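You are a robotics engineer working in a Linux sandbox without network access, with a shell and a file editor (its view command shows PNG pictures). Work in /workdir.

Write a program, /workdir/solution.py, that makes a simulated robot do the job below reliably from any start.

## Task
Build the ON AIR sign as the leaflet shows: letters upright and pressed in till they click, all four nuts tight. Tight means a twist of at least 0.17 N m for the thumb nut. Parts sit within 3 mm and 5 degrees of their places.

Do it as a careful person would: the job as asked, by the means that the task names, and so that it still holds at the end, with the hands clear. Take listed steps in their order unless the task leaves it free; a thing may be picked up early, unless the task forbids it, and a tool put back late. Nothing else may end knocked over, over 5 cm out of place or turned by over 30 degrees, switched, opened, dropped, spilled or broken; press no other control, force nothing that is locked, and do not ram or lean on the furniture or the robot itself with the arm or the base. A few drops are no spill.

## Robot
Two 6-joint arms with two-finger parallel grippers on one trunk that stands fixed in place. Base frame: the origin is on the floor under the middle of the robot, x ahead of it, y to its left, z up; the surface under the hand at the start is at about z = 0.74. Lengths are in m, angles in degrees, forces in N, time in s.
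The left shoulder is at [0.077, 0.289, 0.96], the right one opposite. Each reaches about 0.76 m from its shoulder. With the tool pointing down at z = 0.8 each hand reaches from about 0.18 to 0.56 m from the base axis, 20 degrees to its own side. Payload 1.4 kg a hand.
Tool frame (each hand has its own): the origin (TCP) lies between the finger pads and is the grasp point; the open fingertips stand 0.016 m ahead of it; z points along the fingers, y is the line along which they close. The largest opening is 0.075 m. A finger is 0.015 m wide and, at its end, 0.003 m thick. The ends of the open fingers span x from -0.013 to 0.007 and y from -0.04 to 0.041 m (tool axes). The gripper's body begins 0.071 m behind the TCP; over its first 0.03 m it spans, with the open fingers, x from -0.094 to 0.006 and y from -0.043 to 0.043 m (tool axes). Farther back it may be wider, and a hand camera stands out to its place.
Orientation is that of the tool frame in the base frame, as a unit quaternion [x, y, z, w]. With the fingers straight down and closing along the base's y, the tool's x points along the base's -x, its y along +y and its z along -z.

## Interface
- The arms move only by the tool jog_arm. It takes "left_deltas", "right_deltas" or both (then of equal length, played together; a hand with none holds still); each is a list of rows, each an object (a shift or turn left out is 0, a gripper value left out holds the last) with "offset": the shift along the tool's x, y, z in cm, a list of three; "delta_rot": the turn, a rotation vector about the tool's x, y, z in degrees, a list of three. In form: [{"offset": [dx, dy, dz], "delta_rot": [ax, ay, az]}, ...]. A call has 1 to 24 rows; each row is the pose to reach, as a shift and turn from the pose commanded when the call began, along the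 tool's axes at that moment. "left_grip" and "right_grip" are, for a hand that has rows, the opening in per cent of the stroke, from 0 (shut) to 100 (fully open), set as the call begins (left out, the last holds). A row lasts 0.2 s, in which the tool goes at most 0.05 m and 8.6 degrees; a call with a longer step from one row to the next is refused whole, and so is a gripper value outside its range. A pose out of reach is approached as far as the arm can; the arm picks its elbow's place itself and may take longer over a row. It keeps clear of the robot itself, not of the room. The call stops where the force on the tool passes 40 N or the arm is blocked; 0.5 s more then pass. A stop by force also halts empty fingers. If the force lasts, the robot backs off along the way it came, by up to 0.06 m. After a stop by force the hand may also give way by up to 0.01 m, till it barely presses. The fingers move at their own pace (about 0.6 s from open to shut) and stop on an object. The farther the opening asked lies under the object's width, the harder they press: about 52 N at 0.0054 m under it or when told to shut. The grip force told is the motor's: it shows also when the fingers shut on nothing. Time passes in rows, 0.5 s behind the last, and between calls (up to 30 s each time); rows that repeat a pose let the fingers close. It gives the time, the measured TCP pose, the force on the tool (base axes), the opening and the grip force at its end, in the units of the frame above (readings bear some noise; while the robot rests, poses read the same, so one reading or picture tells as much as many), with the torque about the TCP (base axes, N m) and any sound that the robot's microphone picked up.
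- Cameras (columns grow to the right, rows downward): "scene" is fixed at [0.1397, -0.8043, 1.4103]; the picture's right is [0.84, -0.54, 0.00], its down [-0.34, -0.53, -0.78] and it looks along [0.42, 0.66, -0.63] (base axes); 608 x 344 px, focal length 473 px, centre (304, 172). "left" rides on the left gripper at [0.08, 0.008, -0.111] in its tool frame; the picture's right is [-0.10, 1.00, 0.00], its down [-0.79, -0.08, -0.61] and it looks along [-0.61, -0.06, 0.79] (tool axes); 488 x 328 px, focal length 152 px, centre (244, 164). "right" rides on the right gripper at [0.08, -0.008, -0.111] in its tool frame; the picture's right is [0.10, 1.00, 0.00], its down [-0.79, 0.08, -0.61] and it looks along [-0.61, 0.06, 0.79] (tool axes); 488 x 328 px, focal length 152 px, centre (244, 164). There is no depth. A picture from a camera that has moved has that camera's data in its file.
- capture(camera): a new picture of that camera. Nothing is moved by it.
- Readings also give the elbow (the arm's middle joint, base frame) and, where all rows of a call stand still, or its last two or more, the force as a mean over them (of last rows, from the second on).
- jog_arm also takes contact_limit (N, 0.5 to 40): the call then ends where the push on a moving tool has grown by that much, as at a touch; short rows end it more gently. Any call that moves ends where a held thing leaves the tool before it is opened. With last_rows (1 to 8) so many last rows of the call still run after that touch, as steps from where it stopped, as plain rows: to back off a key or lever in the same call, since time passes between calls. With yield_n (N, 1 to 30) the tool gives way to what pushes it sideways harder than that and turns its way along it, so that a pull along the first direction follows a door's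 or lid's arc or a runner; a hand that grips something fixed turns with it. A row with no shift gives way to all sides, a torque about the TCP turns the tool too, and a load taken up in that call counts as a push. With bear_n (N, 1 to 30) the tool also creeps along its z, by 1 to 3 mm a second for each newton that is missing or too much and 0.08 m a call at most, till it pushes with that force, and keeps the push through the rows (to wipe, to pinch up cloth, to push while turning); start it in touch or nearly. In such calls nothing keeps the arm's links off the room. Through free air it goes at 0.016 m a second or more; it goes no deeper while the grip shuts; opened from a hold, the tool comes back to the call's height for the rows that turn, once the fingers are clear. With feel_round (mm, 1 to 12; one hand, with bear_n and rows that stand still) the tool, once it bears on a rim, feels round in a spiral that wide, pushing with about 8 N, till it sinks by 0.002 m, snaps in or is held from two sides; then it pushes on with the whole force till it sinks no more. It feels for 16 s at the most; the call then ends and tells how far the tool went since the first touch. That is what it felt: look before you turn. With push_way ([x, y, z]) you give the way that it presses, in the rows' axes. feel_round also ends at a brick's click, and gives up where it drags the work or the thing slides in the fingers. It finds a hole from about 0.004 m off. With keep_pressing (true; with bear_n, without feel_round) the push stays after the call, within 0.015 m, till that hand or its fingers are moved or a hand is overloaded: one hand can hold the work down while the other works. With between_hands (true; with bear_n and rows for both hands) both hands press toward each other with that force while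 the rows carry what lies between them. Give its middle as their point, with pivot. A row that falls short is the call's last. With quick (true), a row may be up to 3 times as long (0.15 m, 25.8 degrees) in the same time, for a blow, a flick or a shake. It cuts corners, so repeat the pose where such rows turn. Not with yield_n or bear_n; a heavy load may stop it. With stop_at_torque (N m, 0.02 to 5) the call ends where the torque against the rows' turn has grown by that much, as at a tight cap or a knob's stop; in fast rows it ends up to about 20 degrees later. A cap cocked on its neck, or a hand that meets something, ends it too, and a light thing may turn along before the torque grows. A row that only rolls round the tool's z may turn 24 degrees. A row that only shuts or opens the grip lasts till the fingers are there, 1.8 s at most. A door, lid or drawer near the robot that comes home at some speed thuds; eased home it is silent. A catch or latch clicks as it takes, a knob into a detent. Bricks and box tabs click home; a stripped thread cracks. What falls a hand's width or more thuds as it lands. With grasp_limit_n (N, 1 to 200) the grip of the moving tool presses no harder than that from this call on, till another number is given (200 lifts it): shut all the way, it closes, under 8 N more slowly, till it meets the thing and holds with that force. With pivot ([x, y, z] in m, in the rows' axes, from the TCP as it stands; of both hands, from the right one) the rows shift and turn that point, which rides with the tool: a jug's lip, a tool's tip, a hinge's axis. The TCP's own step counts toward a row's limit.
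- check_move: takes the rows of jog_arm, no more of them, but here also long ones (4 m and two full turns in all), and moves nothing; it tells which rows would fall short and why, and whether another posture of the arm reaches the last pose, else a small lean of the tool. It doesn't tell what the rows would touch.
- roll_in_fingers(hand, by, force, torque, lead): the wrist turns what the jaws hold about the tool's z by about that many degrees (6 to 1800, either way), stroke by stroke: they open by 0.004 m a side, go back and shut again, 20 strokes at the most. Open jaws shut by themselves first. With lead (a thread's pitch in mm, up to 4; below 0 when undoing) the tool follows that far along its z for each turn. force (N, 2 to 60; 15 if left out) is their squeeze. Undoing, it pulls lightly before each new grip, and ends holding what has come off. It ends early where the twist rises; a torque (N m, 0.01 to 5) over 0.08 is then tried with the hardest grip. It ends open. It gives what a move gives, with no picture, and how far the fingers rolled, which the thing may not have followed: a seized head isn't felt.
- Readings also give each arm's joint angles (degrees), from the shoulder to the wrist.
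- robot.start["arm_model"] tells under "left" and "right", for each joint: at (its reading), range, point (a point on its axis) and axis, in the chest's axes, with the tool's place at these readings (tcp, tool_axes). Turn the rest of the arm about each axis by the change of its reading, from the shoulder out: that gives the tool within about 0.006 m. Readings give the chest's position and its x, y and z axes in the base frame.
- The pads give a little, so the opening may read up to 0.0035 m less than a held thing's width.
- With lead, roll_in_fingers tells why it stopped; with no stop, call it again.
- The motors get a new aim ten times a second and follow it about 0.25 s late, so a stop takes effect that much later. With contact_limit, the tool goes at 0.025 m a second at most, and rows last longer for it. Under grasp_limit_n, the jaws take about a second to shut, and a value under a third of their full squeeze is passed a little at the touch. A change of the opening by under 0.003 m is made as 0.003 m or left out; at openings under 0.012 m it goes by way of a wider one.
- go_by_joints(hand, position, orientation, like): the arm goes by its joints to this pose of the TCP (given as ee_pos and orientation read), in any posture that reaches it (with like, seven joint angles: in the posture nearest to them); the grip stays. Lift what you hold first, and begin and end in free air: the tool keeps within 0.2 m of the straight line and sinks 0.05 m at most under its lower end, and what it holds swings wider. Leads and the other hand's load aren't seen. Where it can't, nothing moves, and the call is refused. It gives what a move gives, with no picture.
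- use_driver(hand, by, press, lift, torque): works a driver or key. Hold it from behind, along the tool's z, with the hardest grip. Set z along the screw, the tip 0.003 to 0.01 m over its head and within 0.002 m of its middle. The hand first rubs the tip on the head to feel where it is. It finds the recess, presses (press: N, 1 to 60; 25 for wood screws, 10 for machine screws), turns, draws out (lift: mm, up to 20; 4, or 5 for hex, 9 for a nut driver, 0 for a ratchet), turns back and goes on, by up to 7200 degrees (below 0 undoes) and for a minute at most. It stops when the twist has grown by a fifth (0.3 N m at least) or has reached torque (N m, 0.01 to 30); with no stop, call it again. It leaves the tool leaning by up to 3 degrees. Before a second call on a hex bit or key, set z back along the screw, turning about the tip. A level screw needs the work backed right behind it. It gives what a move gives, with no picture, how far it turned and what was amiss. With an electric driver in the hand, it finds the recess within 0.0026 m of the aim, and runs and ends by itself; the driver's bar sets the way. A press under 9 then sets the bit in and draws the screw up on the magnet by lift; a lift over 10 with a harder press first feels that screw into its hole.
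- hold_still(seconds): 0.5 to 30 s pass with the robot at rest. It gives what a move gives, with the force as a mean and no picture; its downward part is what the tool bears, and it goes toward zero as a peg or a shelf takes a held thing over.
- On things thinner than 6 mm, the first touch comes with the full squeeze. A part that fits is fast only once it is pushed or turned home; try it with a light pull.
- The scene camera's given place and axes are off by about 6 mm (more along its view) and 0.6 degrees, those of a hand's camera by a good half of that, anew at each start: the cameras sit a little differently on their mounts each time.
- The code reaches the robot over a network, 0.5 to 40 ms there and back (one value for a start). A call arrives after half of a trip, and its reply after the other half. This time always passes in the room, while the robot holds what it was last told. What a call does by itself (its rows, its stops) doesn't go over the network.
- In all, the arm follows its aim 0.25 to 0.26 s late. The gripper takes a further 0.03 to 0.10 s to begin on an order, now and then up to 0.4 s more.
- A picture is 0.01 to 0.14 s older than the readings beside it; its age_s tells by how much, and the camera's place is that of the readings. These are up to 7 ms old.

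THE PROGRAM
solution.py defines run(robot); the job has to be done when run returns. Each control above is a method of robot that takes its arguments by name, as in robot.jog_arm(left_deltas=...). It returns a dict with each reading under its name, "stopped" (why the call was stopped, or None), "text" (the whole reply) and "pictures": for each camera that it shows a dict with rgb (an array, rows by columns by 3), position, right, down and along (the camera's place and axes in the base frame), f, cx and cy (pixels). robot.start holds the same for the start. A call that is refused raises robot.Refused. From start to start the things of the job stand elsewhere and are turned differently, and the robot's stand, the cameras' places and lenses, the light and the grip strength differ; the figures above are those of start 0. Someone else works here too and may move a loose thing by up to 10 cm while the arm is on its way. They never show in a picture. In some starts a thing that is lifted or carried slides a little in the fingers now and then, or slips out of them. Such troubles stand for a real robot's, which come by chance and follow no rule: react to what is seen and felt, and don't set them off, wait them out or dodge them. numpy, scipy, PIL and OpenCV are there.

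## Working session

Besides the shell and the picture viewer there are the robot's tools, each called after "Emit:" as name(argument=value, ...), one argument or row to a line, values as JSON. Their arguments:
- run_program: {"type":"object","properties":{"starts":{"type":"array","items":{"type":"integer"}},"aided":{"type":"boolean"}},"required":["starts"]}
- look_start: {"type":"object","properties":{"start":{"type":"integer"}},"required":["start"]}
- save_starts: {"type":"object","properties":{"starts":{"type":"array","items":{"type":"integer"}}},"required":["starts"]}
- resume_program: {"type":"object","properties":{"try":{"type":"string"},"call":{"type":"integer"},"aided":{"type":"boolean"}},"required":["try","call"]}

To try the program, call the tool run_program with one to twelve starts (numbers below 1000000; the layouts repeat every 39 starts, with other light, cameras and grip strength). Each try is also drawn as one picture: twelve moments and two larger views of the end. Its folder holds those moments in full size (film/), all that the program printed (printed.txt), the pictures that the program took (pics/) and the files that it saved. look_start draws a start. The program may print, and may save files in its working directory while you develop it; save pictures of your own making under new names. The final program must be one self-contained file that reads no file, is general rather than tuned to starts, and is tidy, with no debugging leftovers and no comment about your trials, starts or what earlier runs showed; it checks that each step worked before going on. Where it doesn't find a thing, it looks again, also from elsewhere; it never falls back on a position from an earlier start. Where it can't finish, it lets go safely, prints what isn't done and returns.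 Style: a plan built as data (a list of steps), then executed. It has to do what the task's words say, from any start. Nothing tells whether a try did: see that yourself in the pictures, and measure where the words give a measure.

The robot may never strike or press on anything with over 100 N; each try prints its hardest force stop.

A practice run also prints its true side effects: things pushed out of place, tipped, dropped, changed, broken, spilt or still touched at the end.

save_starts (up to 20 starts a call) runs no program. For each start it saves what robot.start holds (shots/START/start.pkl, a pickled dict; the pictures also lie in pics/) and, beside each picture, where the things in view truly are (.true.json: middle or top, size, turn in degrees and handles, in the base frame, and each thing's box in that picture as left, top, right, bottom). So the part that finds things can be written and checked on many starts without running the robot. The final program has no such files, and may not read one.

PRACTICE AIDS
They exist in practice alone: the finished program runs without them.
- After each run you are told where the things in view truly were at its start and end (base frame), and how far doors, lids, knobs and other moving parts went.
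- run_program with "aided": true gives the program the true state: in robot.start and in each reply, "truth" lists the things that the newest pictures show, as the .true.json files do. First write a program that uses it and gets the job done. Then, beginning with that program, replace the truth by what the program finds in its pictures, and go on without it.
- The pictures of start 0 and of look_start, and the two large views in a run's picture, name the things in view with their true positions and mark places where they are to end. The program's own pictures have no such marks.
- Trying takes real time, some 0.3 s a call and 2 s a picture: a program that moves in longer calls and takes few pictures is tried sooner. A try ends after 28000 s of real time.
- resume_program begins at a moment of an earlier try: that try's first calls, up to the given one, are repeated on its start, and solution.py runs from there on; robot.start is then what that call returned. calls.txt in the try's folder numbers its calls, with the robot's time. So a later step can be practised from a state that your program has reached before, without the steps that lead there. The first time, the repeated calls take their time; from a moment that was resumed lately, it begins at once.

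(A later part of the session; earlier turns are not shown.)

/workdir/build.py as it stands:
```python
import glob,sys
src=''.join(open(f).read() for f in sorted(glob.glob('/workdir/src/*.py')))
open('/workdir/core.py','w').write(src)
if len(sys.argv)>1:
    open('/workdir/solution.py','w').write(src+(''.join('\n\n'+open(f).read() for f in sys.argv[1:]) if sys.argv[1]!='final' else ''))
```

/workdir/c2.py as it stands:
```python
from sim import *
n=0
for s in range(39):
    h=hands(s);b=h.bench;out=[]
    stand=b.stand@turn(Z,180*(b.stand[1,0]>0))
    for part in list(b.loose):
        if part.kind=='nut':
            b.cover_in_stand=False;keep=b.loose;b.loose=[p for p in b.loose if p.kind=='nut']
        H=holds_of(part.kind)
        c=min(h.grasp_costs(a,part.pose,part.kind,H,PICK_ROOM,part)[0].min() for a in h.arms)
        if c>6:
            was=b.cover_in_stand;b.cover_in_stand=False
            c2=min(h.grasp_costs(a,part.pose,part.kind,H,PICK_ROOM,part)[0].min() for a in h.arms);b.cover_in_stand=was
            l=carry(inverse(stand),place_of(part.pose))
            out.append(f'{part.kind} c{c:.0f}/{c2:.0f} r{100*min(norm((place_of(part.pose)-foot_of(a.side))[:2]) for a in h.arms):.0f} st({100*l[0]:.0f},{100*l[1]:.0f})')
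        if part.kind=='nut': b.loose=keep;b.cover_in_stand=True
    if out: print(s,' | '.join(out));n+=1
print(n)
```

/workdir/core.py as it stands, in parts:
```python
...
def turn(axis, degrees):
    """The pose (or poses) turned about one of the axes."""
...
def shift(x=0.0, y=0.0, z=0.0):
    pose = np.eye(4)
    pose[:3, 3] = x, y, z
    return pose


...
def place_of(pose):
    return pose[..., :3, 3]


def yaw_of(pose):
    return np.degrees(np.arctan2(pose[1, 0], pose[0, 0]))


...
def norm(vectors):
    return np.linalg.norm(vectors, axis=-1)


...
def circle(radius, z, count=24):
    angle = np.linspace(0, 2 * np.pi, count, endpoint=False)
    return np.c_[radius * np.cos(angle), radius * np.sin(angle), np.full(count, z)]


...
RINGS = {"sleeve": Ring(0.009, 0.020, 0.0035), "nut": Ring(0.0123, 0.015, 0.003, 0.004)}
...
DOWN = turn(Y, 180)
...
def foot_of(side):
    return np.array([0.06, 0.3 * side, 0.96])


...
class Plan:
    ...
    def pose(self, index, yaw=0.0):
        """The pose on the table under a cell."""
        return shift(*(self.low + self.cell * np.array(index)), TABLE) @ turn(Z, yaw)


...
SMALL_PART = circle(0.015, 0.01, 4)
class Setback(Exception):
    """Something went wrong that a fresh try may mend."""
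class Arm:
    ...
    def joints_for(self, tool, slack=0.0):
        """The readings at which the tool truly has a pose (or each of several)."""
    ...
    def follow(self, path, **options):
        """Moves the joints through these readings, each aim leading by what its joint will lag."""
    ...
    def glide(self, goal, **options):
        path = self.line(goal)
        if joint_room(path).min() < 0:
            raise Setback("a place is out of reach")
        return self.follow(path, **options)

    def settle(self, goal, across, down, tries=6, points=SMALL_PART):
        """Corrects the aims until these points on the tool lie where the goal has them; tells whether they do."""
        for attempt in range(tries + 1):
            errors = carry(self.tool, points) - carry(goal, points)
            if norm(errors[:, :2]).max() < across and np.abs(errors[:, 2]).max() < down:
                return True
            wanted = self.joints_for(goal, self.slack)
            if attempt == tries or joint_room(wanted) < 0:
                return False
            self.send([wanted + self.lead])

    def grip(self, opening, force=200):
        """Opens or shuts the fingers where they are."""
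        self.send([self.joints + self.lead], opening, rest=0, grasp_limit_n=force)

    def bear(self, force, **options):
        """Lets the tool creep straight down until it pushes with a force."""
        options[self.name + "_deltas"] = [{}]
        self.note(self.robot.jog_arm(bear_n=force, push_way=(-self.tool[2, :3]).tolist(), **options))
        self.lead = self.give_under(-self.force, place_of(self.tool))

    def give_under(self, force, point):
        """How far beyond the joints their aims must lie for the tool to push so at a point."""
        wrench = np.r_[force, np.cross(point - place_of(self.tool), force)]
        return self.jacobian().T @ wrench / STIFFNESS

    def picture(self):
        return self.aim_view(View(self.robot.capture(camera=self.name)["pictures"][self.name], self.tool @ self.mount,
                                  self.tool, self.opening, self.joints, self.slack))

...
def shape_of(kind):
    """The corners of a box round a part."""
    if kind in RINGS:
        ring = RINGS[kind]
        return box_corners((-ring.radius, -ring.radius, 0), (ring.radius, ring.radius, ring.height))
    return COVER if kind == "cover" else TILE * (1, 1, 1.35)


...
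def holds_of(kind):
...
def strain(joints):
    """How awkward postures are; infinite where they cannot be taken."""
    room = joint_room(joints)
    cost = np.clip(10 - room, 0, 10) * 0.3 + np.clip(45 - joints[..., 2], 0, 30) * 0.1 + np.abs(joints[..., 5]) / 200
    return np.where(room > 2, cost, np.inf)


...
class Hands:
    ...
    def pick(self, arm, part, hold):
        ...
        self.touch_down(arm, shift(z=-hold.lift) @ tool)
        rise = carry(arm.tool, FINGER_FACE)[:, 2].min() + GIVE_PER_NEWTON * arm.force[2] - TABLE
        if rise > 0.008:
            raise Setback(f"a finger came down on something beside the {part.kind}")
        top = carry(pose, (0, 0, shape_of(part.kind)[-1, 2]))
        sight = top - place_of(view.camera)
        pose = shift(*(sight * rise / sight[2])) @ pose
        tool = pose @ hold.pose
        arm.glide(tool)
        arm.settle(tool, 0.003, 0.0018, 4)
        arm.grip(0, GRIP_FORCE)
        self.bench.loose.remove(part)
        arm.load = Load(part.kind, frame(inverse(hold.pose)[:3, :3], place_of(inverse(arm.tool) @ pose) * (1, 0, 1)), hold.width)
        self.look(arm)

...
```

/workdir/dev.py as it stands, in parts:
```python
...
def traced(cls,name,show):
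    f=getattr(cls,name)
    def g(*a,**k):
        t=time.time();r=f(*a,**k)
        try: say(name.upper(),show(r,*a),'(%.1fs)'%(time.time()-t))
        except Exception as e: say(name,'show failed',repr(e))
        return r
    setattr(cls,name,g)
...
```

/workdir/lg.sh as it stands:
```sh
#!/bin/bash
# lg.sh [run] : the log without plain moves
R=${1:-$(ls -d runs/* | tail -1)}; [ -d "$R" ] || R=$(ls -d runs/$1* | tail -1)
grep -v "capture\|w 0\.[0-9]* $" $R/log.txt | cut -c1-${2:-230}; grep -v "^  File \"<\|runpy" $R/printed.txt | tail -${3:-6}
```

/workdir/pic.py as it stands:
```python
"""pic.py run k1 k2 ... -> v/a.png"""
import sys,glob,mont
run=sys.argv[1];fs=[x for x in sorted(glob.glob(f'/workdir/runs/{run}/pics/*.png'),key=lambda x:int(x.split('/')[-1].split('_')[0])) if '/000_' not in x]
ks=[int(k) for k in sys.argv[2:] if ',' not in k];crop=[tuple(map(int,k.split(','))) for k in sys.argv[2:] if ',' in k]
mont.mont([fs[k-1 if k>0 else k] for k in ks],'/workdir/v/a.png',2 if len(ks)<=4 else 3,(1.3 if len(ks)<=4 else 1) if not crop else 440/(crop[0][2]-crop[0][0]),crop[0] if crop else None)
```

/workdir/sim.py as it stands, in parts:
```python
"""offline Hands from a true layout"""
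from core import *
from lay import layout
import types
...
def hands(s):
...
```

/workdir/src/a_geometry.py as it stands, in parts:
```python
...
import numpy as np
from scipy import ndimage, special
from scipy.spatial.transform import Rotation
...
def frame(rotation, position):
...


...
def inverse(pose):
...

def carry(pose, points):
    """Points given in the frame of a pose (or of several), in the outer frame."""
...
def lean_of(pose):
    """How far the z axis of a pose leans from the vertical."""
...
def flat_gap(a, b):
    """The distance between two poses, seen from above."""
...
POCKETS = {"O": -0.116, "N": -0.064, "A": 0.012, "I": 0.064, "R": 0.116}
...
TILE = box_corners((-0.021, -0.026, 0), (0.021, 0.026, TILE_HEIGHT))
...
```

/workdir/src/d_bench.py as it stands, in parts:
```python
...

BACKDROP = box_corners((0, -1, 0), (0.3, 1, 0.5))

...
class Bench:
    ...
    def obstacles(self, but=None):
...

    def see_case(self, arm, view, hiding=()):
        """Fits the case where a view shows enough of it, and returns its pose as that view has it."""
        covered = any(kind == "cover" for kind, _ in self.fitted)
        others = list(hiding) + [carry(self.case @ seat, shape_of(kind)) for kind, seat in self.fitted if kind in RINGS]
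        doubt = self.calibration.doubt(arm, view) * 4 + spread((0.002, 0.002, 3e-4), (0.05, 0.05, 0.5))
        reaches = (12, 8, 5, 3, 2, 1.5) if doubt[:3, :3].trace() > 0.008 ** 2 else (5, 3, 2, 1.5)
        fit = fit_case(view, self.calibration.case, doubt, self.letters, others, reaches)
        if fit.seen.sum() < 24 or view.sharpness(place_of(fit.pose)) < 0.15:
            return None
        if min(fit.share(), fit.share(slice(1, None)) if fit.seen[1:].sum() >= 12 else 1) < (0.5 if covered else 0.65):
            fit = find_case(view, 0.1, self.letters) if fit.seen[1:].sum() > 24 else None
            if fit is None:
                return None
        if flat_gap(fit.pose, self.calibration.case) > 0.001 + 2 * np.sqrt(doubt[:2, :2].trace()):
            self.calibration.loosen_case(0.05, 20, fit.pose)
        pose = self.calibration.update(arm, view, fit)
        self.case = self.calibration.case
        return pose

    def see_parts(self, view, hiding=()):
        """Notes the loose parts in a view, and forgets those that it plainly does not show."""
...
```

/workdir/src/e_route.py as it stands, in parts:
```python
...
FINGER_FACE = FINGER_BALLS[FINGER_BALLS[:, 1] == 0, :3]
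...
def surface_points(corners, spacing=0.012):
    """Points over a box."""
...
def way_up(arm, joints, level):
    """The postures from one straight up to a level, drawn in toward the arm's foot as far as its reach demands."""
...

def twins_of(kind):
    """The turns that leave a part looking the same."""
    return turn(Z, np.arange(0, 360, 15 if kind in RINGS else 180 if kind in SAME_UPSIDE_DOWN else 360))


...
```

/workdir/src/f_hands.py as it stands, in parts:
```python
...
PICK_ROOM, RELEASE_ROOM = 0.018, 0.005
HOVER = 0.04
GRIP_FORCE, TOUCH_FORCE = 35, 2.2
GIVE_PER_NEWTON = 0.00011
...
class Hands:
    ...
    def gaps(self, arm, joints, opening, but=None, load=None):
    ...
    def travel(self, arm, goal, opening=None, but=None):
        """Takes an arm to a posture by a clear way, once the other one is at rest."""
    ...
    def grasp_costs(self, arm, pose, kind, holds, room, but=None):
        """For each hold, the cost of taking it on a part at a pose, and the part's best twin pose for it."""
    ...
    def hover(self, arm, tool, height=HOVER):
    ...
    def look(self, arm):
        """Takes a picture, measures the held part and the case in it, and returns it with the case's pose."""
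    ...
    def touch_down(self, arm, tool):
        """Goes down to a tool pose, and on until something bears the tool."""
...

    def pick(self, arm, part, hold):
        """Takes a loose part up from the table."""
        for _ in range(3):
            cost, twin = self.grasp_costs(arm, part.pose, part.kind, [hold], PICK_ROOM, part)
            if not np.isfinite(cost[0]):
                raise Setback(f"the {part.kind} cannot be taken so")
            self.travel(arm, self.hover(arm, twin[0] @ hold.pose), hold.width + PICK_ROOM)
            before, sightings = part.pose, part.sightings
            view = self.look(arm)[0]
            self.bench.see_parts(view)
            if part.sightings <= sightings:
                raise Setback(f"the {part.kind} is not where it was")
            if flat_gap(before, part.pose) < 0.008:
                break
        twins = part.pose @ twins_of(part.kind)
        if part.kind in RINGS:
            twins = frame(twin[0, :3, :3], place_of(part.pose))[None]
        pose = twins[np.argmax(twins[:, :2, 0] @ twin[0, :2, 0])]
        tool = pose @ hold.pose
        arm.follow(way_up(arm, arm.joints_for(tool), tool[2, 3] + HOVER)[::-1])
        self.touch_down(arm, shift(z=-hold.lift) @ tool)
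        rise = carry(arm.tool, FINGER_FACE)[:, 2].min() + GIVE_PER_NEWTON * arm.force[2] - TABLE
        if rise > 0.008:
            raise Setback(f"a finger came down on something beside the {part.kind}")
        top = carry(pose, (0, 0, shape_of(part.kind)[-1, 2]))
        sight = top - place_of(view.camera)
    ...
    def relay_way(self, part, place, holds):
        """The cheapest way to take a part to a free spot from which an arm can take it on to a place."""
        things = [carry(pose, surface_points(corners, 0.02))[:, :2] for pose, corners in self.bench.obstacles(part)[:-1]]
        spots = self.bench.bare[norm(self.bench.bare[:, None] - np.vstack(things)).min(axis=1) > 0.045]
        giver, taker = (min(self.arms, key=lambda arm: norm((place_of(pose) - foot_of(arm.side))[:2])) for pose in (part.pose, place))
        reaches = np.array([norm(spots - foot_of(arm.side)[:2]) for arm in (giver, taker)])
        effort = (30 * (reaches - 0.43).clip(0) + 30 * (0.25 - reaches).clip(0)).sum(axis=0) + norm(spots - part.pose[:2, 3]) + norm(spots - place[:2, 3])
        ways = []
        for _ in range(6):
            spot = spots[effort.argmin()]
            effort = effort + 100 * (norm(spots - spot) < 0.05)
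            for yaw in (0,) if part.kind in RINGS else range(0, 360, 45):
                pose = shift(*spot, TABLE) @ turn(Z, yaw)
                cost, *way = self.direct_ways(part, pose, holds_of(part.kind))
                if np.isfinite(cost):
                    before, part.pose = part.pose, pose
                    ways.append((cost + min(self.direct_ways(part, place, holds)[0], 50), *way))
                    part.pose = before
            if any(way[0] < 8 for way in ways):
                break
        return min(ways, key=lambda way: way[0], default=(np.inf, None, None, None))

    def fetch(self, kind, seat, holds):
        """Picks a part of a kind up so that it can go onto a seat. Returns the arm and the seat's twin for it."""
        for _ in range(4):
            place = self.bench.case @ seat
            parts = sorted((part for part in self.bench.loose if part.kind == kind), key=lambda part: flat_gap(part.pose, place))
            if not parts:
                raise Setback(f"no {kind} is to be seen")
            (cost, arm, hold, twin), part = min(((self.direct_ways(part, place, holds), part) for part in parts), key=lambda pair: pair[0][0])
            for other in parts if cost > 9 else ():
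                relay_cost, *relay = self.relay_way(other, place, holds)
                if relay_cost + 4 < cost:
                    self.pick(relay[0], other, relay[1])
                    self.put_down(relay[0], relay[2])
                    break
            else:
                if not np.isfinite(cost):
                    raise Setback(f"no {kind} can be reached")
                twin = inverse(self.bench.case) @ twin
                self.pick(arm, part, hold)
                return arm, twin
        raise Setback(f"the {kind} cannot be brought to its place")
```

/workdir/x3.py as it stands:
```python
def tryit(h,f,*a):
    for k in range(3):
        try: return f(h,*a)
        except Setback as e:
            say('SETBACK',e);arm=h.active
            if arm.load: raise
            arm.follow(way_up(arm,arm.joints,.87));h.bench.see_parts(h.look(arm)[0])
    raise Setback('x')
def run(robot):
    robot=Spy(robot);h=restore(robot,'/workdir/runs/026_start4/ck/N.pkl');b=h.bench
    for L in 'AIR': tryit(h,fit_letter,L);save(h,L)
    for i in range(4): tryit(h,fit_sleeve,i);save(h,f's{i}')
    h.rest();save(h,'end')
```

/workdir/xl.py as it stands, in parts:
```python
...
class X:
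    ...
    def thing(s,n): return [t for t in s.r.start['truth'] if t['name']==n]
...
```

```bash
cd /workdir
python3 - <<'E'
p='src/f_hands.py';s=open(p).read()
s=s.replace('''    def fetch(self, kind, seat, holds):''','''    def ease(self, part, pose):
        """The cost of the easiest hold on a part, were it at a pose."""
        return min(self.grasp_costs(arm, pose, part.kind, holds_of(part.kind), PICK_ROOM, part)[0].min() for arm in self.arms)

    def drag_way(self, part):
        """How to drag a part under a fingertip toward a spot where it can be pinched: the arm, the tool's
        pose from the pressed point, that point from the part's foot, and the shift. None if there is no way."""
        foot, top = place_of(part.pose), shape_of(part.kind)[-1, 2]
        shifts = circle(1, 0, 16)[:, None] * np.arange(0, 0.23, 0.015)[:, None]
        room = self.bench.room_at(foot + shifts, part) - norm(shape_of(part.kind)[-1, :2]) * (0.7 if part.kind in RINGS else 1)
        free = np.logical_and.accumulate(room >= min(room[0, 0], 0.006), axis=1)
        costs, ways = np.full(free.shape, np.inf), np.empty(free.shape, object)
        for arm in self.arms:
            inward = (foot_of(arm.side) - foot) * (1, 1, 0)
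            for point in [(0, 0, top)] if part.kind in RINGS else circle(0.013, top - 0.003, 6):
                joints = arm.joints_for(shift(*(foot + point)) @ turn(Z, yaw_of(shift()) + np.degrees(np.arctan2(-inward[1], -inward[0]))) @ PRESSES)
        return None

    def fetch(self, kind, seat, holds):''') if False else s
open(p,'w').write(s)
E
cat > c5.py <<'E'
from sim import *
import time
G=np.array(list(itertools.product(range(-90,91,10),range(0,71,5),range(-150,151,15))))
ORI=turn(Z,G[:,0])@turn(Y,-G[:,1])@turn(Z,G[:,2])@DOWN@shift(0,0,-.017)
for s,kinds in ((25,'A'),(30,'A'),(13,'N')):
    h=hands(s);b=h.bench
    part=[p for p in b.loose if p.kind==kinds][0]
    for a in h.arms:
      for pt in np.vstack([[0,0,.017],circle(.016,.017,8)]):
        T=shift(*(place_of(part.pose)+pt))@ORI
        j=a.joints_for(T);c=strain(j);i=np.flatnonzero(np.isfinite(c))
        if len(i):
            g=h.gaps(a,j[i],0,part);k=g.argmax()
            if g[k]>-.003: print(s,a.name,1000*pt,len(i),(g>.002).sum(),'gap %.0f'%(1000*g[k]),G[i[k]],j[i[k]])
E
python3 c5.py
```

```text
25 right [ 0.  0. 17.] 640 0 gap 0 [50 50 30] [ 19.4  80.2  33.6  19.3  66.7 -50.6]
25 right [16.  0. 17.] 494 0 gap 2 [50 55 30] [ 18.2  82.3  32.7  13.2  64.1 -49.3]
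25 right [11.3 11.3 17. ] 497 0 gap -2 [50 50 45] [ 20.6  85.5  24.   23.2  67.5 -64.7]
25 right [ 0. 16. 17.] 581 0 gap 0 [50 50 30] [ 20.8  84.2  25.5  23.   67.7 -49.5]
25 right [ -0. -16.  17.] 704 0 gap 0 [50 50 30] [ 17.8  77.6  38.9  17.1  65.6 -51.8]
25 right [ 11.3 -11.3  17. ] 582 0 gap -2 [50 50 45] [ 18.5  80.   35.1  18.2  66.  -66.3]
30 left [ 0.  0. 17.] 1158 1 gap 2 [-70  50 -15] [ 16.7  75.8  40.   27.8  51.7 -55.5]
30 left [16.  0. 17.] 994 9 gap 11 [-60  45 -15] [ 18.6  81.9  25.4  34.7  61.7 -46.7]
30 left [11.3 11.3 17. ] 1091 11 gap 13 [-70  50 -15] [ 15.3  80.9  29.4  34.2  50.9 -57. ]
30 left [ 0. 16. 17.] 1239 4 gap 5 [-70  45 -15] [ 16.3  79.9  28.6  40.   54.8 -58.8]
30 left [-11.3  11.3  17. ] 1336 0 gap -1 [-70  45 135] [10.3 86.9 25.7 39.9 52.  84.6]
30 left [-16.   0.  17.] 1337 0 gap -3 [-80  55   0] [ 14.4  83.6  25.3  39.6  41.3 -51.4]
30 left [-11.3 -11.3  17. ] 1230 0 gap -2 [-70  40 150] [ 13.4  87.2  22.8  44.4  57.1 100.8]
30 left [ -0. -16.  17.] 1086 1 gap 2 [-70  50 -15] [ 18.3  77.8  36.   28.7  52.6 -53.9]
30 left [ 11.3 -11.3  17. ] 984 6 gap 6 [-60  45 135] [13.2 83.1 34.7 26.9 58.6 98.2]
30 right [16.  0. 17.] 647 0 gap -2 [60 50 30] [ 24.9  82.9  27.6  23.9  63.4 -54. ]
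30 right [11.3 11.3 17. ] 636 0 gap -2 [  60   50 -135] [ 19.3  90.8  23.3  22.7  59.6 106.3]
30 right [ 11.3 -11.3  17. ] 749 0 gap -1 [  40   35 -120] [ 22.1  84.   25.8  35.6  79.4 105.4]
13 left [ 0.  0. 17.] 593 5 gap 10 [-40  55  90] [13.4 81.4 42.5  3.  68.2 74.2]
13 left [16.  0. 17.] 444 5 gap 5 [-40  60  90] [12.6 86.5 36.2 -1.  66.3 75.7]
13 left [11.3 11.3 17. ] 532 9 gap 10 [-40  55  90] [12.  85.8 33.2  8.2 67.2 73.2]
13 left [ 0. 16. 17.] 653 23 gap 15 [-50  60  90] [ 9.6 89.6 28.8  7.6 55.6 67.1]
13 left [-11.3  11.3  17. ] 752 22 gap 16 [-50  50 105] [11.  89.9 21.8 24.4 60.9 77.7]
13 left [-16.   0.  17.] 756 5 gap 11 [-50  55  90] [11.9 84.6 34.9 11.  59.4 66. ]
13 left [-11.3 -11.3  17. ] 659 2 gap 7 [-50  55  90] [12.9 89.8 24.2 16.1 60.1 66.8]
13 left [ -0. -16.  17.] 536 0 gap 2 [-50  60 105] [12.4 91.9 26.4  6.5 57.8 84.1]
13 left [ 11.3 -11.3  17. ] 450 1 gap 4 [-40  65  90] [ 13.5  84.9  44.7 -13.4  66.   78.3]
```

```bash
cd /workdir && python3 - <<'E'
p='src/f_hands.py';s=open(p).read()
s=s.replace('''    def fetch(self, kind, seat, holds):''','''    def drag_way(self, part):
        """How to drag a part under the fingertips toward a spot where it can be pinched: the arm, the tool's
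        pose from the pressed point, and the part's shift. None if there is no way."""
        top = carry(part.pose, (0, 0, shape_of(part.kind)[-1, 2] - 0.002 * (part.kind in POCKETS)))
        shifts = circle(1, 0, 16)[:, None] * np.arange(0, 0.23, 0.015)[:, None]
        room = self.bench.room_at((top + shifts)[..., :2], part) - radius_of(part.kind)
        free = np.logical_and.accumulate(room >= min(room[0, 0], 0.006), axis=1)
        ways = {}
        for arm in self.arms:
            costs = self.press_costs(arm, shift(*top) @ PRESSES, part) + np.degrees(np.arccos(-PRESSES[:, 2, 2])) / 30
            usable = np.argsort(costs)[:min(np.isfinite(costs).sum(), 120)]
            for index in usable[::len(usable) // 15 + 1]:
                along_way = np.full(free.shape, np.inf)
                along_way[free] = self.press_costs(arm, np.array([shift(*(top + by)) for by in shifts[free]]) @ PRESSES[index], part)
                along_way = np.maximum.accumulate(along_way, axis=1) + costs[index] + 30 * norm(shifts)
                for spot in map(tuple, np.argwhere(np.isfinite(along_way) & (norm(shifts) > 0.02))):
                    if along_way[spot] < ways.get(spot, (np.inf,))[0]:
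                        ways[spot] = along_way[spot], arm, PRESSES[index], shifts[spot]
        ways = [way[1:] for way in sorted(ways.values(), key=lambda way: way[0])]
        for arm, press, by in ways:
            if self.grasp_costs(arm, shift(*by) @ part.pose, part.kind, holds_of(part.kind), PICK_ROOM + 0.012, part)[0].min() < 3:
                return arm, press, by
        return min(ways, key=lambda way: norm(top + way[2] - foot_of(way[0].side)), default=None)

    def press_costs(self, arm, tools, part):
        joints = arm.joints_for(tools)
        costs = strain(joints)
        reached = np.isfinite(costs)
        if reached.any():
            gaps = self.gaps(arm, joints[reached], 0, part)
            costs[reached] += np.where(gaps > 0.003, 400 * (0.012 - gaps).clip(0), np.inf)
        return costs

    def drag(self, part, arm, press, by):
        """Presses the shut fingertips on a part and draws it along the table."""
        point = shift(z=shape_of(part.kind)[-1, 2]) @ shift(*(-0.005 * by / norm(by) * (part.kind in RINGS))) @ press
        self.find(arm, part, lambda: shift(*place_of(part.pose)) @ point, 0.0)
        tool = shift(*place_of(part.pose)) @ point
        arm.glide(shift(z=0.005) @ tool)
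        arm.settle(shift(z=0.005) @ tool, 0.0015, 0.003)
        self.touch_down(arm, tool)
        depth = arm.tool[2, 3] - tool[2, 3] + GIVE_PER_NEWTON * arm.force[2] - 0.003
        for share in np.linspace(0, 1, int(norm(by) / 0.02) + 2)[1:]:
            arm.glide(shift(*(share * by[:2]), depth) @ tool, rest=2)
            depth += np.clip((arm.force[2] - DRAG_FORCE) / 2500, -0.002, 0.002)
        part.pose, part.sharpness = shift(*by) @ part.pose, 0.0
        arm.follow(way_up(arm, arm.joints, arm.tool[2, 3] + HOVER))
        self.bench.see_parts(self.look(arm)[0])

    def fetch(self, kind, seat, holds):''')
a=s.index('    def pick(self');b=s.index('        twins = part.pose @ twins_of(part.kind)\n        if part.kind in RINGS')
s=s[:a]+'''    def find(self, arm, part, tool_for, opening):
        """Hovers over a part until a picture shows it where it was thought to be; returns that picture."""
        for _ in range(4):
            self.travel(arm, self.hover(arm, tool_for()), opening)
            before, sightings = part.pose, part.sightings
            view = self.look(arm)[0]
            self.bench.see_parts(view)
            if part.sightings <= sightings:
                break
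            if flat_gap(before, part.pose) < 0.008:
                return view
        raise Setback(f"the {part.kind} is not where it was")

    def pick(self, arm, part, hold):
        """Takes a loose part up from the table."""
        def twin_for():
            cost, twin = self.grasp_costs(arm, part.pose, part.kind, [hold], PICK_ROOM, part)
            if not np.isfinite(cost[0]):
                raise Setback(f"the {part.kind} cannot be taken so")
            return twin[0]

        view = self.find(arm, part, lambda: twin_for() @ hold.pose, hold.width + PICK_ROOM)
        twins = part.pose @ twins_of(part.kind)
        if part.kind in RINGS:
            twins = frame((arm.tool @ inverse(hold.pose))[:3, :3], place_of(part.pose))[None]
'''+s[s.index('        pose = twins[np.argmax(twins[:, :2, 0] @ twin[0, :2, 0])]'):]
s=s.replace('''            twins = frame((arm.tool @ inverse(hold.pose))[:3, :3], place_of(part.pose))[None]
        pose = twins[np.argmax(twins[:, :2, 0] @ twin[0, :2, 0])]''','''            twins = shift(*place_of(part.pose)) @ turn(Z, [yaw_of(arm.tool @ inverse(hold.pose))])
        pose = twins[np.argmax(twins[:, :2, 0] @ (arm.tool @ inverse(hold.pose))[:2, 0])]''')
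s=s.replace('''        things = [carry(pose, surface_points(corners, 0.02))[:, :2] for pose, corners in self.bench.obstacles(part)[:-1]]
        spots = self.bench.bare[norm(self.bench.bare[:, None] - np.vstack(things)).min(axis=1) > 0.045]
''','''        spots = self.bench.bare[self.bench.room_at(self.bench.bare, part) > 0.045]
''')
s=s.replace('''                if not np.isfinite(cost):
                    raise Setback(f"no {kind} can be reached")
''','''                if not np.isfinite(cost):
                    way = self.drag_way(part)
                    if way is None:
                        raise Setback(f"no {kind} can be reached")
                    self.drag(part, *way)
                    continue
''').replace("for _ in range(4):\n            place = self.bench.case @ seat","for _ in range(6):\n            place = self.bench.case @ seat")
s=s.replace("GRIP_FORCE, TOUCH_FORCE = 35, 2.2","GRIP_FORCE, TOUCH_FORCE, DRAG_FORCE = 35, 2.2, 4.5")
open(p,'w').write(s)
p='src/e_route.py';s=open(p).read()
s=s.replace('''def twins_of(kind):''','''def presses():
    """Tool poses that put the lowest point of the shut fingertips at the origin."""
    heading, tilt, roll = np.array(list(itertools.product(range(-90, 91, 10), range(0, 66, 7), range(-135, 136, 15)))).T
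    poses = (turn(Z, heading) @ turn(Y, -tilt) @ turn(Z, roll) @ DOWN)[(tilt > 0) | (heading == 0)]
    tips = carry(poses, FINGER_FACE[:5])
    weights = special.softmax(-tips[..., 2:] / 0.001, axis=1)
    poses[:, :3, 3] = -(tips * weights).sum(axis=1)
    return poses


PRESSES = presses()


def twins_of(kind):''')
open(p,'w').write(s)
p='src/d_bench.py';s=open(p).read()
s=s.replace('''BACKDROP = box''','''def radius_of(kind):
    return RINGS[kind].radius if kind in RINGS else norm(TILE[-1, :2])


BACKDROP = box''')
s=s.replace('''    def see_case(self''','''    def room_at(self, spots, but=None):
        """How far spots on the table (x and y) lie from the nearest thing."""
        things = [carry(pose, surface_points(corners, 0.01))[:, :2] for pose, corners in self.obstacles(but)[:-1]]
        return np.minimum(spatial.KDTree(np.vstack(things)).query(spots)[0], self.depth + 0.05 - spots[..., 0])

    def see_case(self''')
open(p,'w').write(s)
p='src/a_geometry.py';s=open(p).read()
s=s.replace("import ndimage, special","import ndimage, spatial, special")
open(p,'w').write(s)
E
python3 build.py; cat > c6.py <<'E'
from sim import *
import time
for s,kinds in ((1,['sleeve','I']),(4,'A'),(10,'A'),(13,['N','nut']),(17,['I','nut']),(22,'N'),(25,'A'),(27,'N'),(28,['sleeve']),(29,'N'),(30,'A'),(34,'A')):
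    h=hands(s);b=h.bench
    for part in list(b.loose):
        if part.kind not in kinds: continue
        if part.kind=='nut':
            b.cover_in_stand=False;b.loose=[p for p in b.loose if p.kind=='nut']
        o=''
        for k in range(4):
            c=min(h.grasp_costs(a,part.pose,part.kind,holds_of(part.kind),PICK_ROOM,part)[0].min() for a in h.arms)
            if c<6: break
            t=time.time();w=h.drag_way(part)
            if w is None: o+=' NONE';break
            o+=f' [{w[0].name} tilt {180-lean_of(w[1]):.0f} by {1000*w[2][:2]} {time.time()-t:.1f}s]';part.pose=shift(*w[2])@part.pose
        if o: print(s,part.kind,o,'-> %.1f'%c)
E
python3 c6.py
```

```text
1 I  [left tilt 7 by [-30.   0.] 0.3s] -> 0.6
1 sleeve  [right tilt 49 by [30.  0.] 0.4s] -> 0.3
4 A  [left tilt 7 by [ 0. 30.] 0.4s] -> 0.2
10 A  [left tilt 56 by [-51.7 124.7] 0.2s] -> 0.2
13 N  [left tilt 56 by [  0. 120.] 0.1s] -> 2.1
13 nut  [right tilt 49 by [-23.  -55.4] 0.2s] -> 1.5
17 I  [left tilt 42 by [-40.2  97. ] 0.3s] -> 0.2
17 nut  [left tilt 42 by [ 0. 30.] 0.2s] -> 1.4
22 N  [left tilt 35 by [-28.7  69.3] 0.4s] -> 0.0
25 A  [right tilt 49 by [ -0. -90.] 0.1s] [right tilt 42 by [  -0. -105.] 0.1s] [right tilt 63 by [-30.   0.] 0.1s] [right tilt 56 by [-27.7 -11.5] 0.2s] -> inf
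27 N  [left tilt 21 by [-11.5  27.7] 0.3s] -> 1.2
28 sleeve  [right tilt 21 by [ -0. -45.] 0.3s] -> 0.8
29 N  [left tilt 42 by [  0. 120.] 0.3s] -> 2.1
30 A  [left tilt 49 by [  0. 180.] 0.2s] -> 2.6
34 A  [left tilt 14 by [ 0. 75.] 0.3s] -> 0.3
```

```bash
cd /workdir && cat >> dev.py <<'E'
traced(Hands,'drag_way',lambda r,h,part:(part.kind,place_of(part.pose)[:2])+((r[0].name,'tilt %.0f'%(180-lean_of(r[1])),1000*r[2][:2]) if r else ()))
E
python3 build.py dev.py x3.py && python3 -c "import core"
```

```text
(no output)
```

Emit:
resume_program(
  try="026_start4",
  call=107,
  aided=true,
)

```text
start 4: the program crashed; ended at 186 s after 31 calls; force stops 0; side effects: none; picture: runs/033_start4/film.png
truly, at the start (base frame, m): sign case middle [0.37, 0.048, 0.768], turned -90.0 degrees; spacer sleeve middle [0.57, -0.164, 0.75], turned -127.0 degrees; spacer sleeve middle [0.24, -0.082, 0.75], turned -135.0 degrees; spacer sleeve middle [0.554, -0.11, 0.75], turned 138.0 degrees; spacer sleeve middle [0.489, -0.334, 0.75], turned -36.0 degrees; clear cover middle [0.481, 0.023, 0.802], turned -88.0 degrees; red letter tile middle [0.284, 0.444, 0.749], turned 63.0 degrees; orange letter tile middle [0.226, 0.134, 0.749], turned -59.0 degrees; yellow letter tile middle [0.584, 0.132, 0.749], turned 50.0 degrees; green letter tile middle [0.401, 0.443, 0.749], turned -87.0 degrees; blue letter tile middle [0.274, 0.284, 0.749], turned 135.0 degrees; thumb nut middle [0.466, -0.208, 0.747], turned -131.0 degrees; thumb nut middle [0.609, -0.118, 0.747], turned -109.0 degrees; thumb nut middle [0.302, -0.238, 0.747], turned 102.0 degrees; thumb nut middle [0.388, -0.248, 0.747], turned 20.0 degrees; cover stand middle [0.481, 0.023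, 0.752], turned -88.0 degrees
truly, at the end (base frame, m): sign case middle [0.37, 0.048, 0.768], turned -90.0 degrees; spacer sleeve middle [0.57, -0.164, 0.75], turned -127.0 degrees; spacer sleeve middle [0.24, -0.082, 0.75], turned -135.0 degrees; spacer sleeve middle [0.554, -0.11, 0.75], turned 138.0 degrees; spacer sleeve middle [0.489, -0.334, 0.75], turned -36.0 degrees; clear cover middle [0.481, 0.023, 0.802], turned -88.0 degrees; red letter tile middle [0.369, 0.164, 0.766], turned 91.0 degrees; orange letter tile middle [0.369, 0.112, 0.766], turned -89.0 degrees; yellow letter tile middle [0.638, 0.092, 0.75], turned 49.0 degrees; green letter tile middle [0.401, 0.443, 0.749], turned -87.0 degrees; blue letter tile middle [0.274, 0.284, 0.749], turned 135.0 degrees; thumb nut middle [0.466, -0.208, 0.747], turned -131.0 degrees; thumb nut middle [0.609, -0.118, 0.747], turned -109.0 degrees; thumb nut middle [0.302, -0.238, 0.747], turned 102.0 degrees; thumb nut middle [0.388, -0.248, 0.747], turned 20.0 degrees; cover stand middle [0.481, 0.023, 0.752], turned -88.0 degrees
Traceback (most recent call last):
  File "solution.py", line 1649, in run
    for L in 'AIR': tryit(h,fit_letter,L);save(h,L)
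                    ~~~~~^^^^^^^^^^^^^^^^
  File "solution.py", line 1641, in tryit
    try: return f(h,*a)
                ~^^^^^^
  File "solution.py", line 1543, in fit_letter
    arm, seat = hands.fetch(letter, shift(POCKETS[letter], 0, POCKET_FLOOR), holds_of(letter))
                ~~~~~~~~~~~^^^^^^^^^^^^^^^^^^^^^^^^^^^^^^^^^^^^^^^^^^^^^^^^^^^^^^^^^^^^^^^^^^^
  File "solution.py", line 1521, in fetch
    self.pick(relay[0], other, relay[1])
    ~~~~~~~~~^^^^^^^^^^^^^^^^^^^^^^^^^^^
  File "solution.py", line 1616, in g
    t=time.time();r=f(*a,**k)
                    ~^^^^^^^^
  File "solution.py", line 1383, in pick
    self.look(arm)
    ~~~~~~~~~^^^^^
  File "solution.py", line 1616, in g
    t=time.time();r=f(*a,**k)
                    ~^^^^^^^^
  File "solution.py", line 1311, in look
    self.gauge(arm, view)
    ~~~~~~~~~~^^^^^^^^^^^
  File "solution.py", line 1323, in gauge
    raise Setback(f"the {load.kind} is not in the fingers")
<run_path>.Setback: the A is not in the fingers
```

```bash
cd /workdir && ./lg.sh "" 200
```

```text
RELAY_WAY ('A', array([0.59, 0.13]), inf) (0.9s)
DRAG_WAY ('A', array([0.59, 0.13]), 'left', 'tilt 14', array([-11.48,  27.72])) (0.4s)
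LOOK  (1.1s)
SETBACK the A is not where it was
LOOK case [-0.5  -1.11  0.4  -0.09] (0.8s)
RELAY_WAY ('A', array([0.58, 0.07]), inf) (0.8s)
DRAG_WAY ('A', array([0.58, 0.07]), 'left', 'tilt 14', array([42.43, 42.43])) (0.5s)
LOOK  (1.0s)
TOUCH_DOWN rise 19.2 (1.6s)
LOOK  (0.3s)
RELAY_WAY ('A', array([0.62, 0.11]), 11.6, 'left', 25, 0.042, array([0.26, 0.  ])) (1.2s)
LOOK  (0.6s)
TOUCH_DOWN rise 0.8 (0.7s)
SETBACK the A is not in the fingers
  File "solution.py", line 1311, in look
    self.gauge(arm, view)
    ~~~~~~~~~~^^^^^^^^^^^
  File "solution.py", line 1323, in gauge
    raise Setback(f"the {load.kind} is not in the fingers")
<run_path>.Setback: the A is not in the fingers
```

```bash
cd /workdir && tail -22 runs/033_start4/log.txt | cut -c1-220; python3 pic.py 033_start4 3 4 5 6
```

```text
  #122 161.4 jog_ l n=5  [592.1  94.7 776.8] F [-3.94, 0.87, 1.93] w 0.0 
  #123 162.9 jog_ l n=5  [602.4 105.1 776.5] F [-4.05, 1.25, 1.84] w 0.0 
  #124 164.4 jog_ l n=5  [613.5 115.3 776.3] F [-3.51, 0.43, 2.14] w 0.0 
  #125 166.1 jog_ l n=6  [610.2 118.  810.3] F [-0.2, 0.2, -1.5] w 0.0 
  #126 capture 4
LOOK  (0.3s)
RELAY_WAY ('A', array([0.62, 0.11]), 11.6, 'left', 25, 0.042, array([0.26, 0.  ])) (1.2s)
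  #127 173.6 jog_ l n=23  [610.8 112.4 801. ] F [1.9, -0.9, -0.4] w 0.0 
  #128 174.7 jog_ l n=1 {'grasp_limit_n': 200, 'left_grip': 80.0} [610.6 112.2 800.8] F [-1.6, 0.7, 0.0] w 0.0601 
  #129 capture 5
LOOK  (0.6s)
  #130 177.1 jog_ l n=7  [615.1 109.4 775.4] F [-0.2, -0.6, 0.9] w 0.0601 
  #131 178.6 jog_ l n=5  [614.1 107.4 760.3] F [-1.77, 0.97, 3.45] w 0.0601 
TOUCH_DOWN rise 0.8 (0.7s)
  #132 179.7 jog_ l n=3  [609.8 110.7 761.4] F [0.5, -0.3, -0.8] w 0.0601 
  #133 180.6 jog_ l n=2  [613.5 108.9 773.3] F [-0.9, 0.5, -0.6] w 0.0601 
  #134 181.5 jog_ l n=2  [613.1 108.7 772. ] F [4.5, -1.6, -0.5] w 0.0601 
  #135 182.4 jog_ l n=2  [611.2 108.9 772.9] F [-0.6, 0.3, 0.0] w 0.0601 
  #136 183.3 jog_ l n=2  [615.1 108.5 776.4] F [-2.6, 2.1, 0.1] w 0.0601 
  #137 186.1 jog_ l n=1 {'grasp_limit_n': 35, 'left_grip': 0.0} [615.1 107.8 775. ] F [-0.09, 0.09, 0.45] w 0.0 
  #138 capture 6
SETBACK the A is not in the fingers
```

View /workdir/v/a.png

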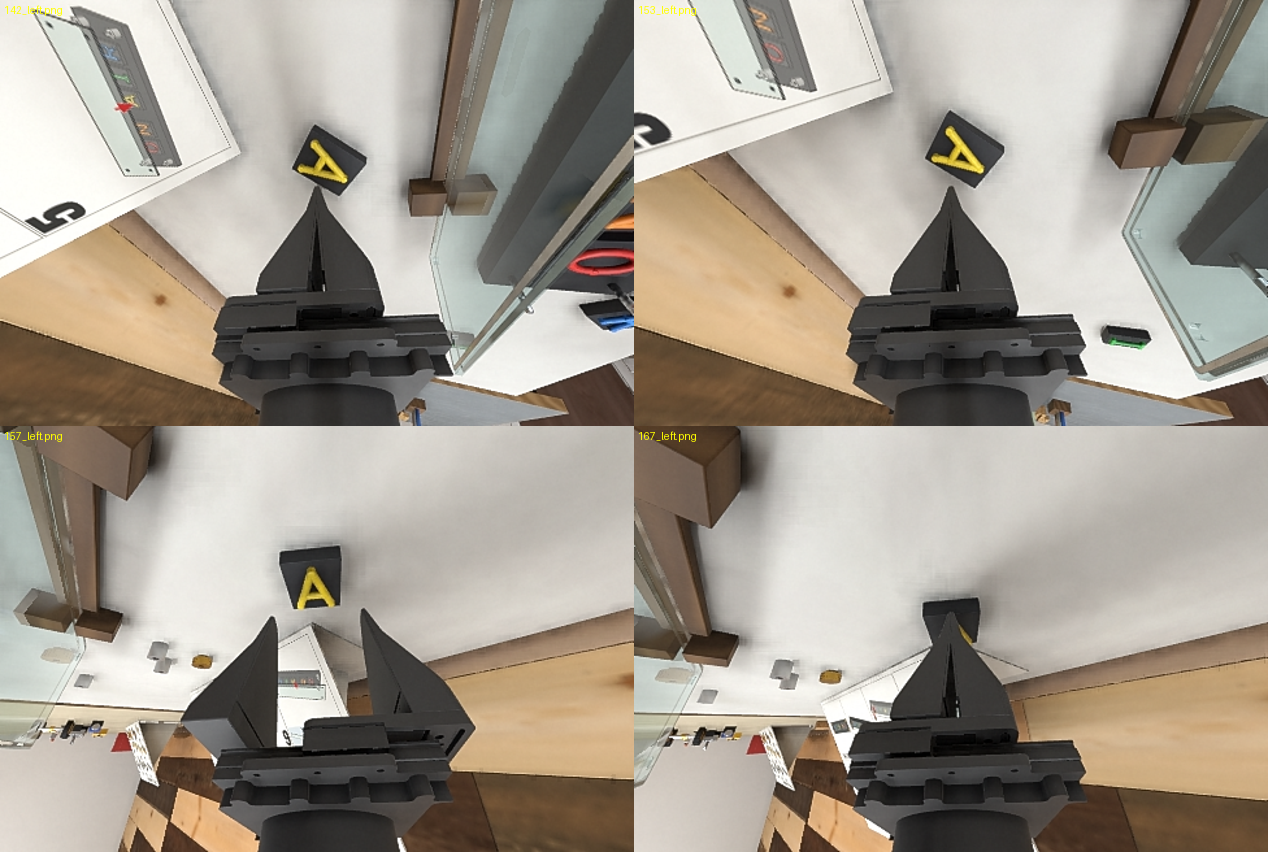

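```bash
cd /workdir && python3 - <<'E'
p='src/c_arm.py';s=open(p).read()
a=s.index('    def settle(');b=s.index('    def grip(')
s=s[:a]+'''    def miss(self, goal, points=SMALL_PART):
        """How far these points on the tool lie from where a goal has them: sideways, and up or down."""
        errors = carry(self.tool, points) - carry(goal, points)
        return np.array([norm(errors[:, :2]).max(), abs(errors[:, 2].mean())])

    def alight(self, goal, tolerance, points=SMALL_PART):
        """Comes down on a pose from just above, where the joints' friction is best foreseen, until it is met."""
        for attempt in range(6):
            for height in (0.014, 0.005, 0):
                self.glide(shift(z=height) @ goal)
            if (self.miss(goal, points) < np.array(tolerance) * (1 + 0.2 * attempt)).all():
                return
        raise Setback("the arm does not come to its place")

'''+s[b:]
a=s.index('    def bear(');b=s.index('    def give_under(')
s=s[:a]+s[b:]
open(p,'w').write(s)
p='src/f_hands.py';s=open(p).read()
s=s.replace('''        arm.glide(tool)
        arm.settle(tool, 0.003, 0.0018, 4)
''','''        arm.alight(tool, (0.003, 0.0015))
''').replace('''        arm.glide(shift(z=0.005) @ tool)
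        arm.settle(shift(z=0.005) @ tool, 0.0015, 0.003)
''','''        arm.alight(shift(z=0.005) @ tool, (0.0015 if part.kind in RINGS else 0.004, 0.003))
''')
open(p,'w').write(s)
E
sed -i 's/            if arm.load: raise/            if arm.load and arm.opening>.01: raise\n            arm.load=None/' x3.py; python3 build.py dev.py x3.py; grep -n "settle\|\.bear(" core.py
```

```text
(no output)
```

Emit:
resume_program(
  try="026_start4",
  call=107,
  aided=true,
)

```text
start 4: the program ran to its end; ended at 501 s after 250 calls; force stops 0; side effects: none; picture: runs/034_start4/film.png
truly, at the start (base frame, m): sign case middle [0.37, 0.048, 0.768], turned -90.0 degrees; spacer sleeve middle [0.57, -0.164, 0.75], turned -127.0 degrees; spacer sleeve middle [0.24, -0.082, 0.75], turned -135.0 degrees; spacer sleeve middle [0.554, -0.11, 0.75], turned 138.0 degrees; spacer sleeve middle [0.489, -0.334, 0.75], turned -36.0 degrees; clear cover middle [0.481, 0.023, 0.802], turned -88.0 degrees; red letter tile middle [0.284, 0.444, 0.749], turned 63.0 degrees; orange letter tile middle [0.226, 0.134, 0.749], turned -59.0 degrees; yellow letter tile middle [0.584, 0.132, 0.749], turned 50.0 degrees; green letter tile middle [0.401, 0.443, 0.749], turned -87.0 degrees; blue letter tile middle [0.274, 0.284, 0.749], turned 135.0 degrees; thumb nut middle [0.466, -0.208, 0.747], turned -131.0 degrees; thumb nut middle [0.609, -0.118, 0.747], turned -109.0 degrees; thumb nut middle [0.302, -0.238, 0.747], turned 102.0 degrees; thumb nut middle [0.388, -0.248, 0.747], turned 20.0 degrees; cover stand middle [0.481, 0.023, 0.752], turned -88.0 degrees
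truly, at the end (base frame, m): sign case middle [0.37, 0.048, 0.768], turned -90.0 degrees; spacer sleeve middle [0.406, -0.114, 0.771], turned 61.0 degrees; spacer sleeve middle [0.404, 0.21, 0.771], turned -158.0 degrees; spacer sleeve middle [0.335, -0.115, 0.771], turned -102.0 degrees; spacer sleeve middle [0.332, 0.209, 0.771], turned 58.0 degrees; clear cover middle [0.481, 0.023, 0.802], turned -88.0 degrees; red letter tile middle [0.369, 0.164, 0.766], turned 91.0 degrees; orange letter tile middle [0.369, 0.112, 0.766], turned -89.0 degrees; yellow letter tile middle [0.37, 0.036, 0.766], turned -89.0 degrees; green letter tile middle [0.37, -0.016, 0.766], turned 90.0 degrees; blue letter tile middle [0.371, -0.068, 0.766], turned -89.0 degrees; thumb nut middle [0.466, -0.208, 0.747], turned -131.0 degrees; thumb nut middle [0.609, -0.118, 0.747], turned -109.0 degrees; thumb nut middle [0.302, -0.238, 0.747], turned 102.0 degrees; thumb nut middle [0.388, -0.248, 0.747], turned 20.0 degrees
```

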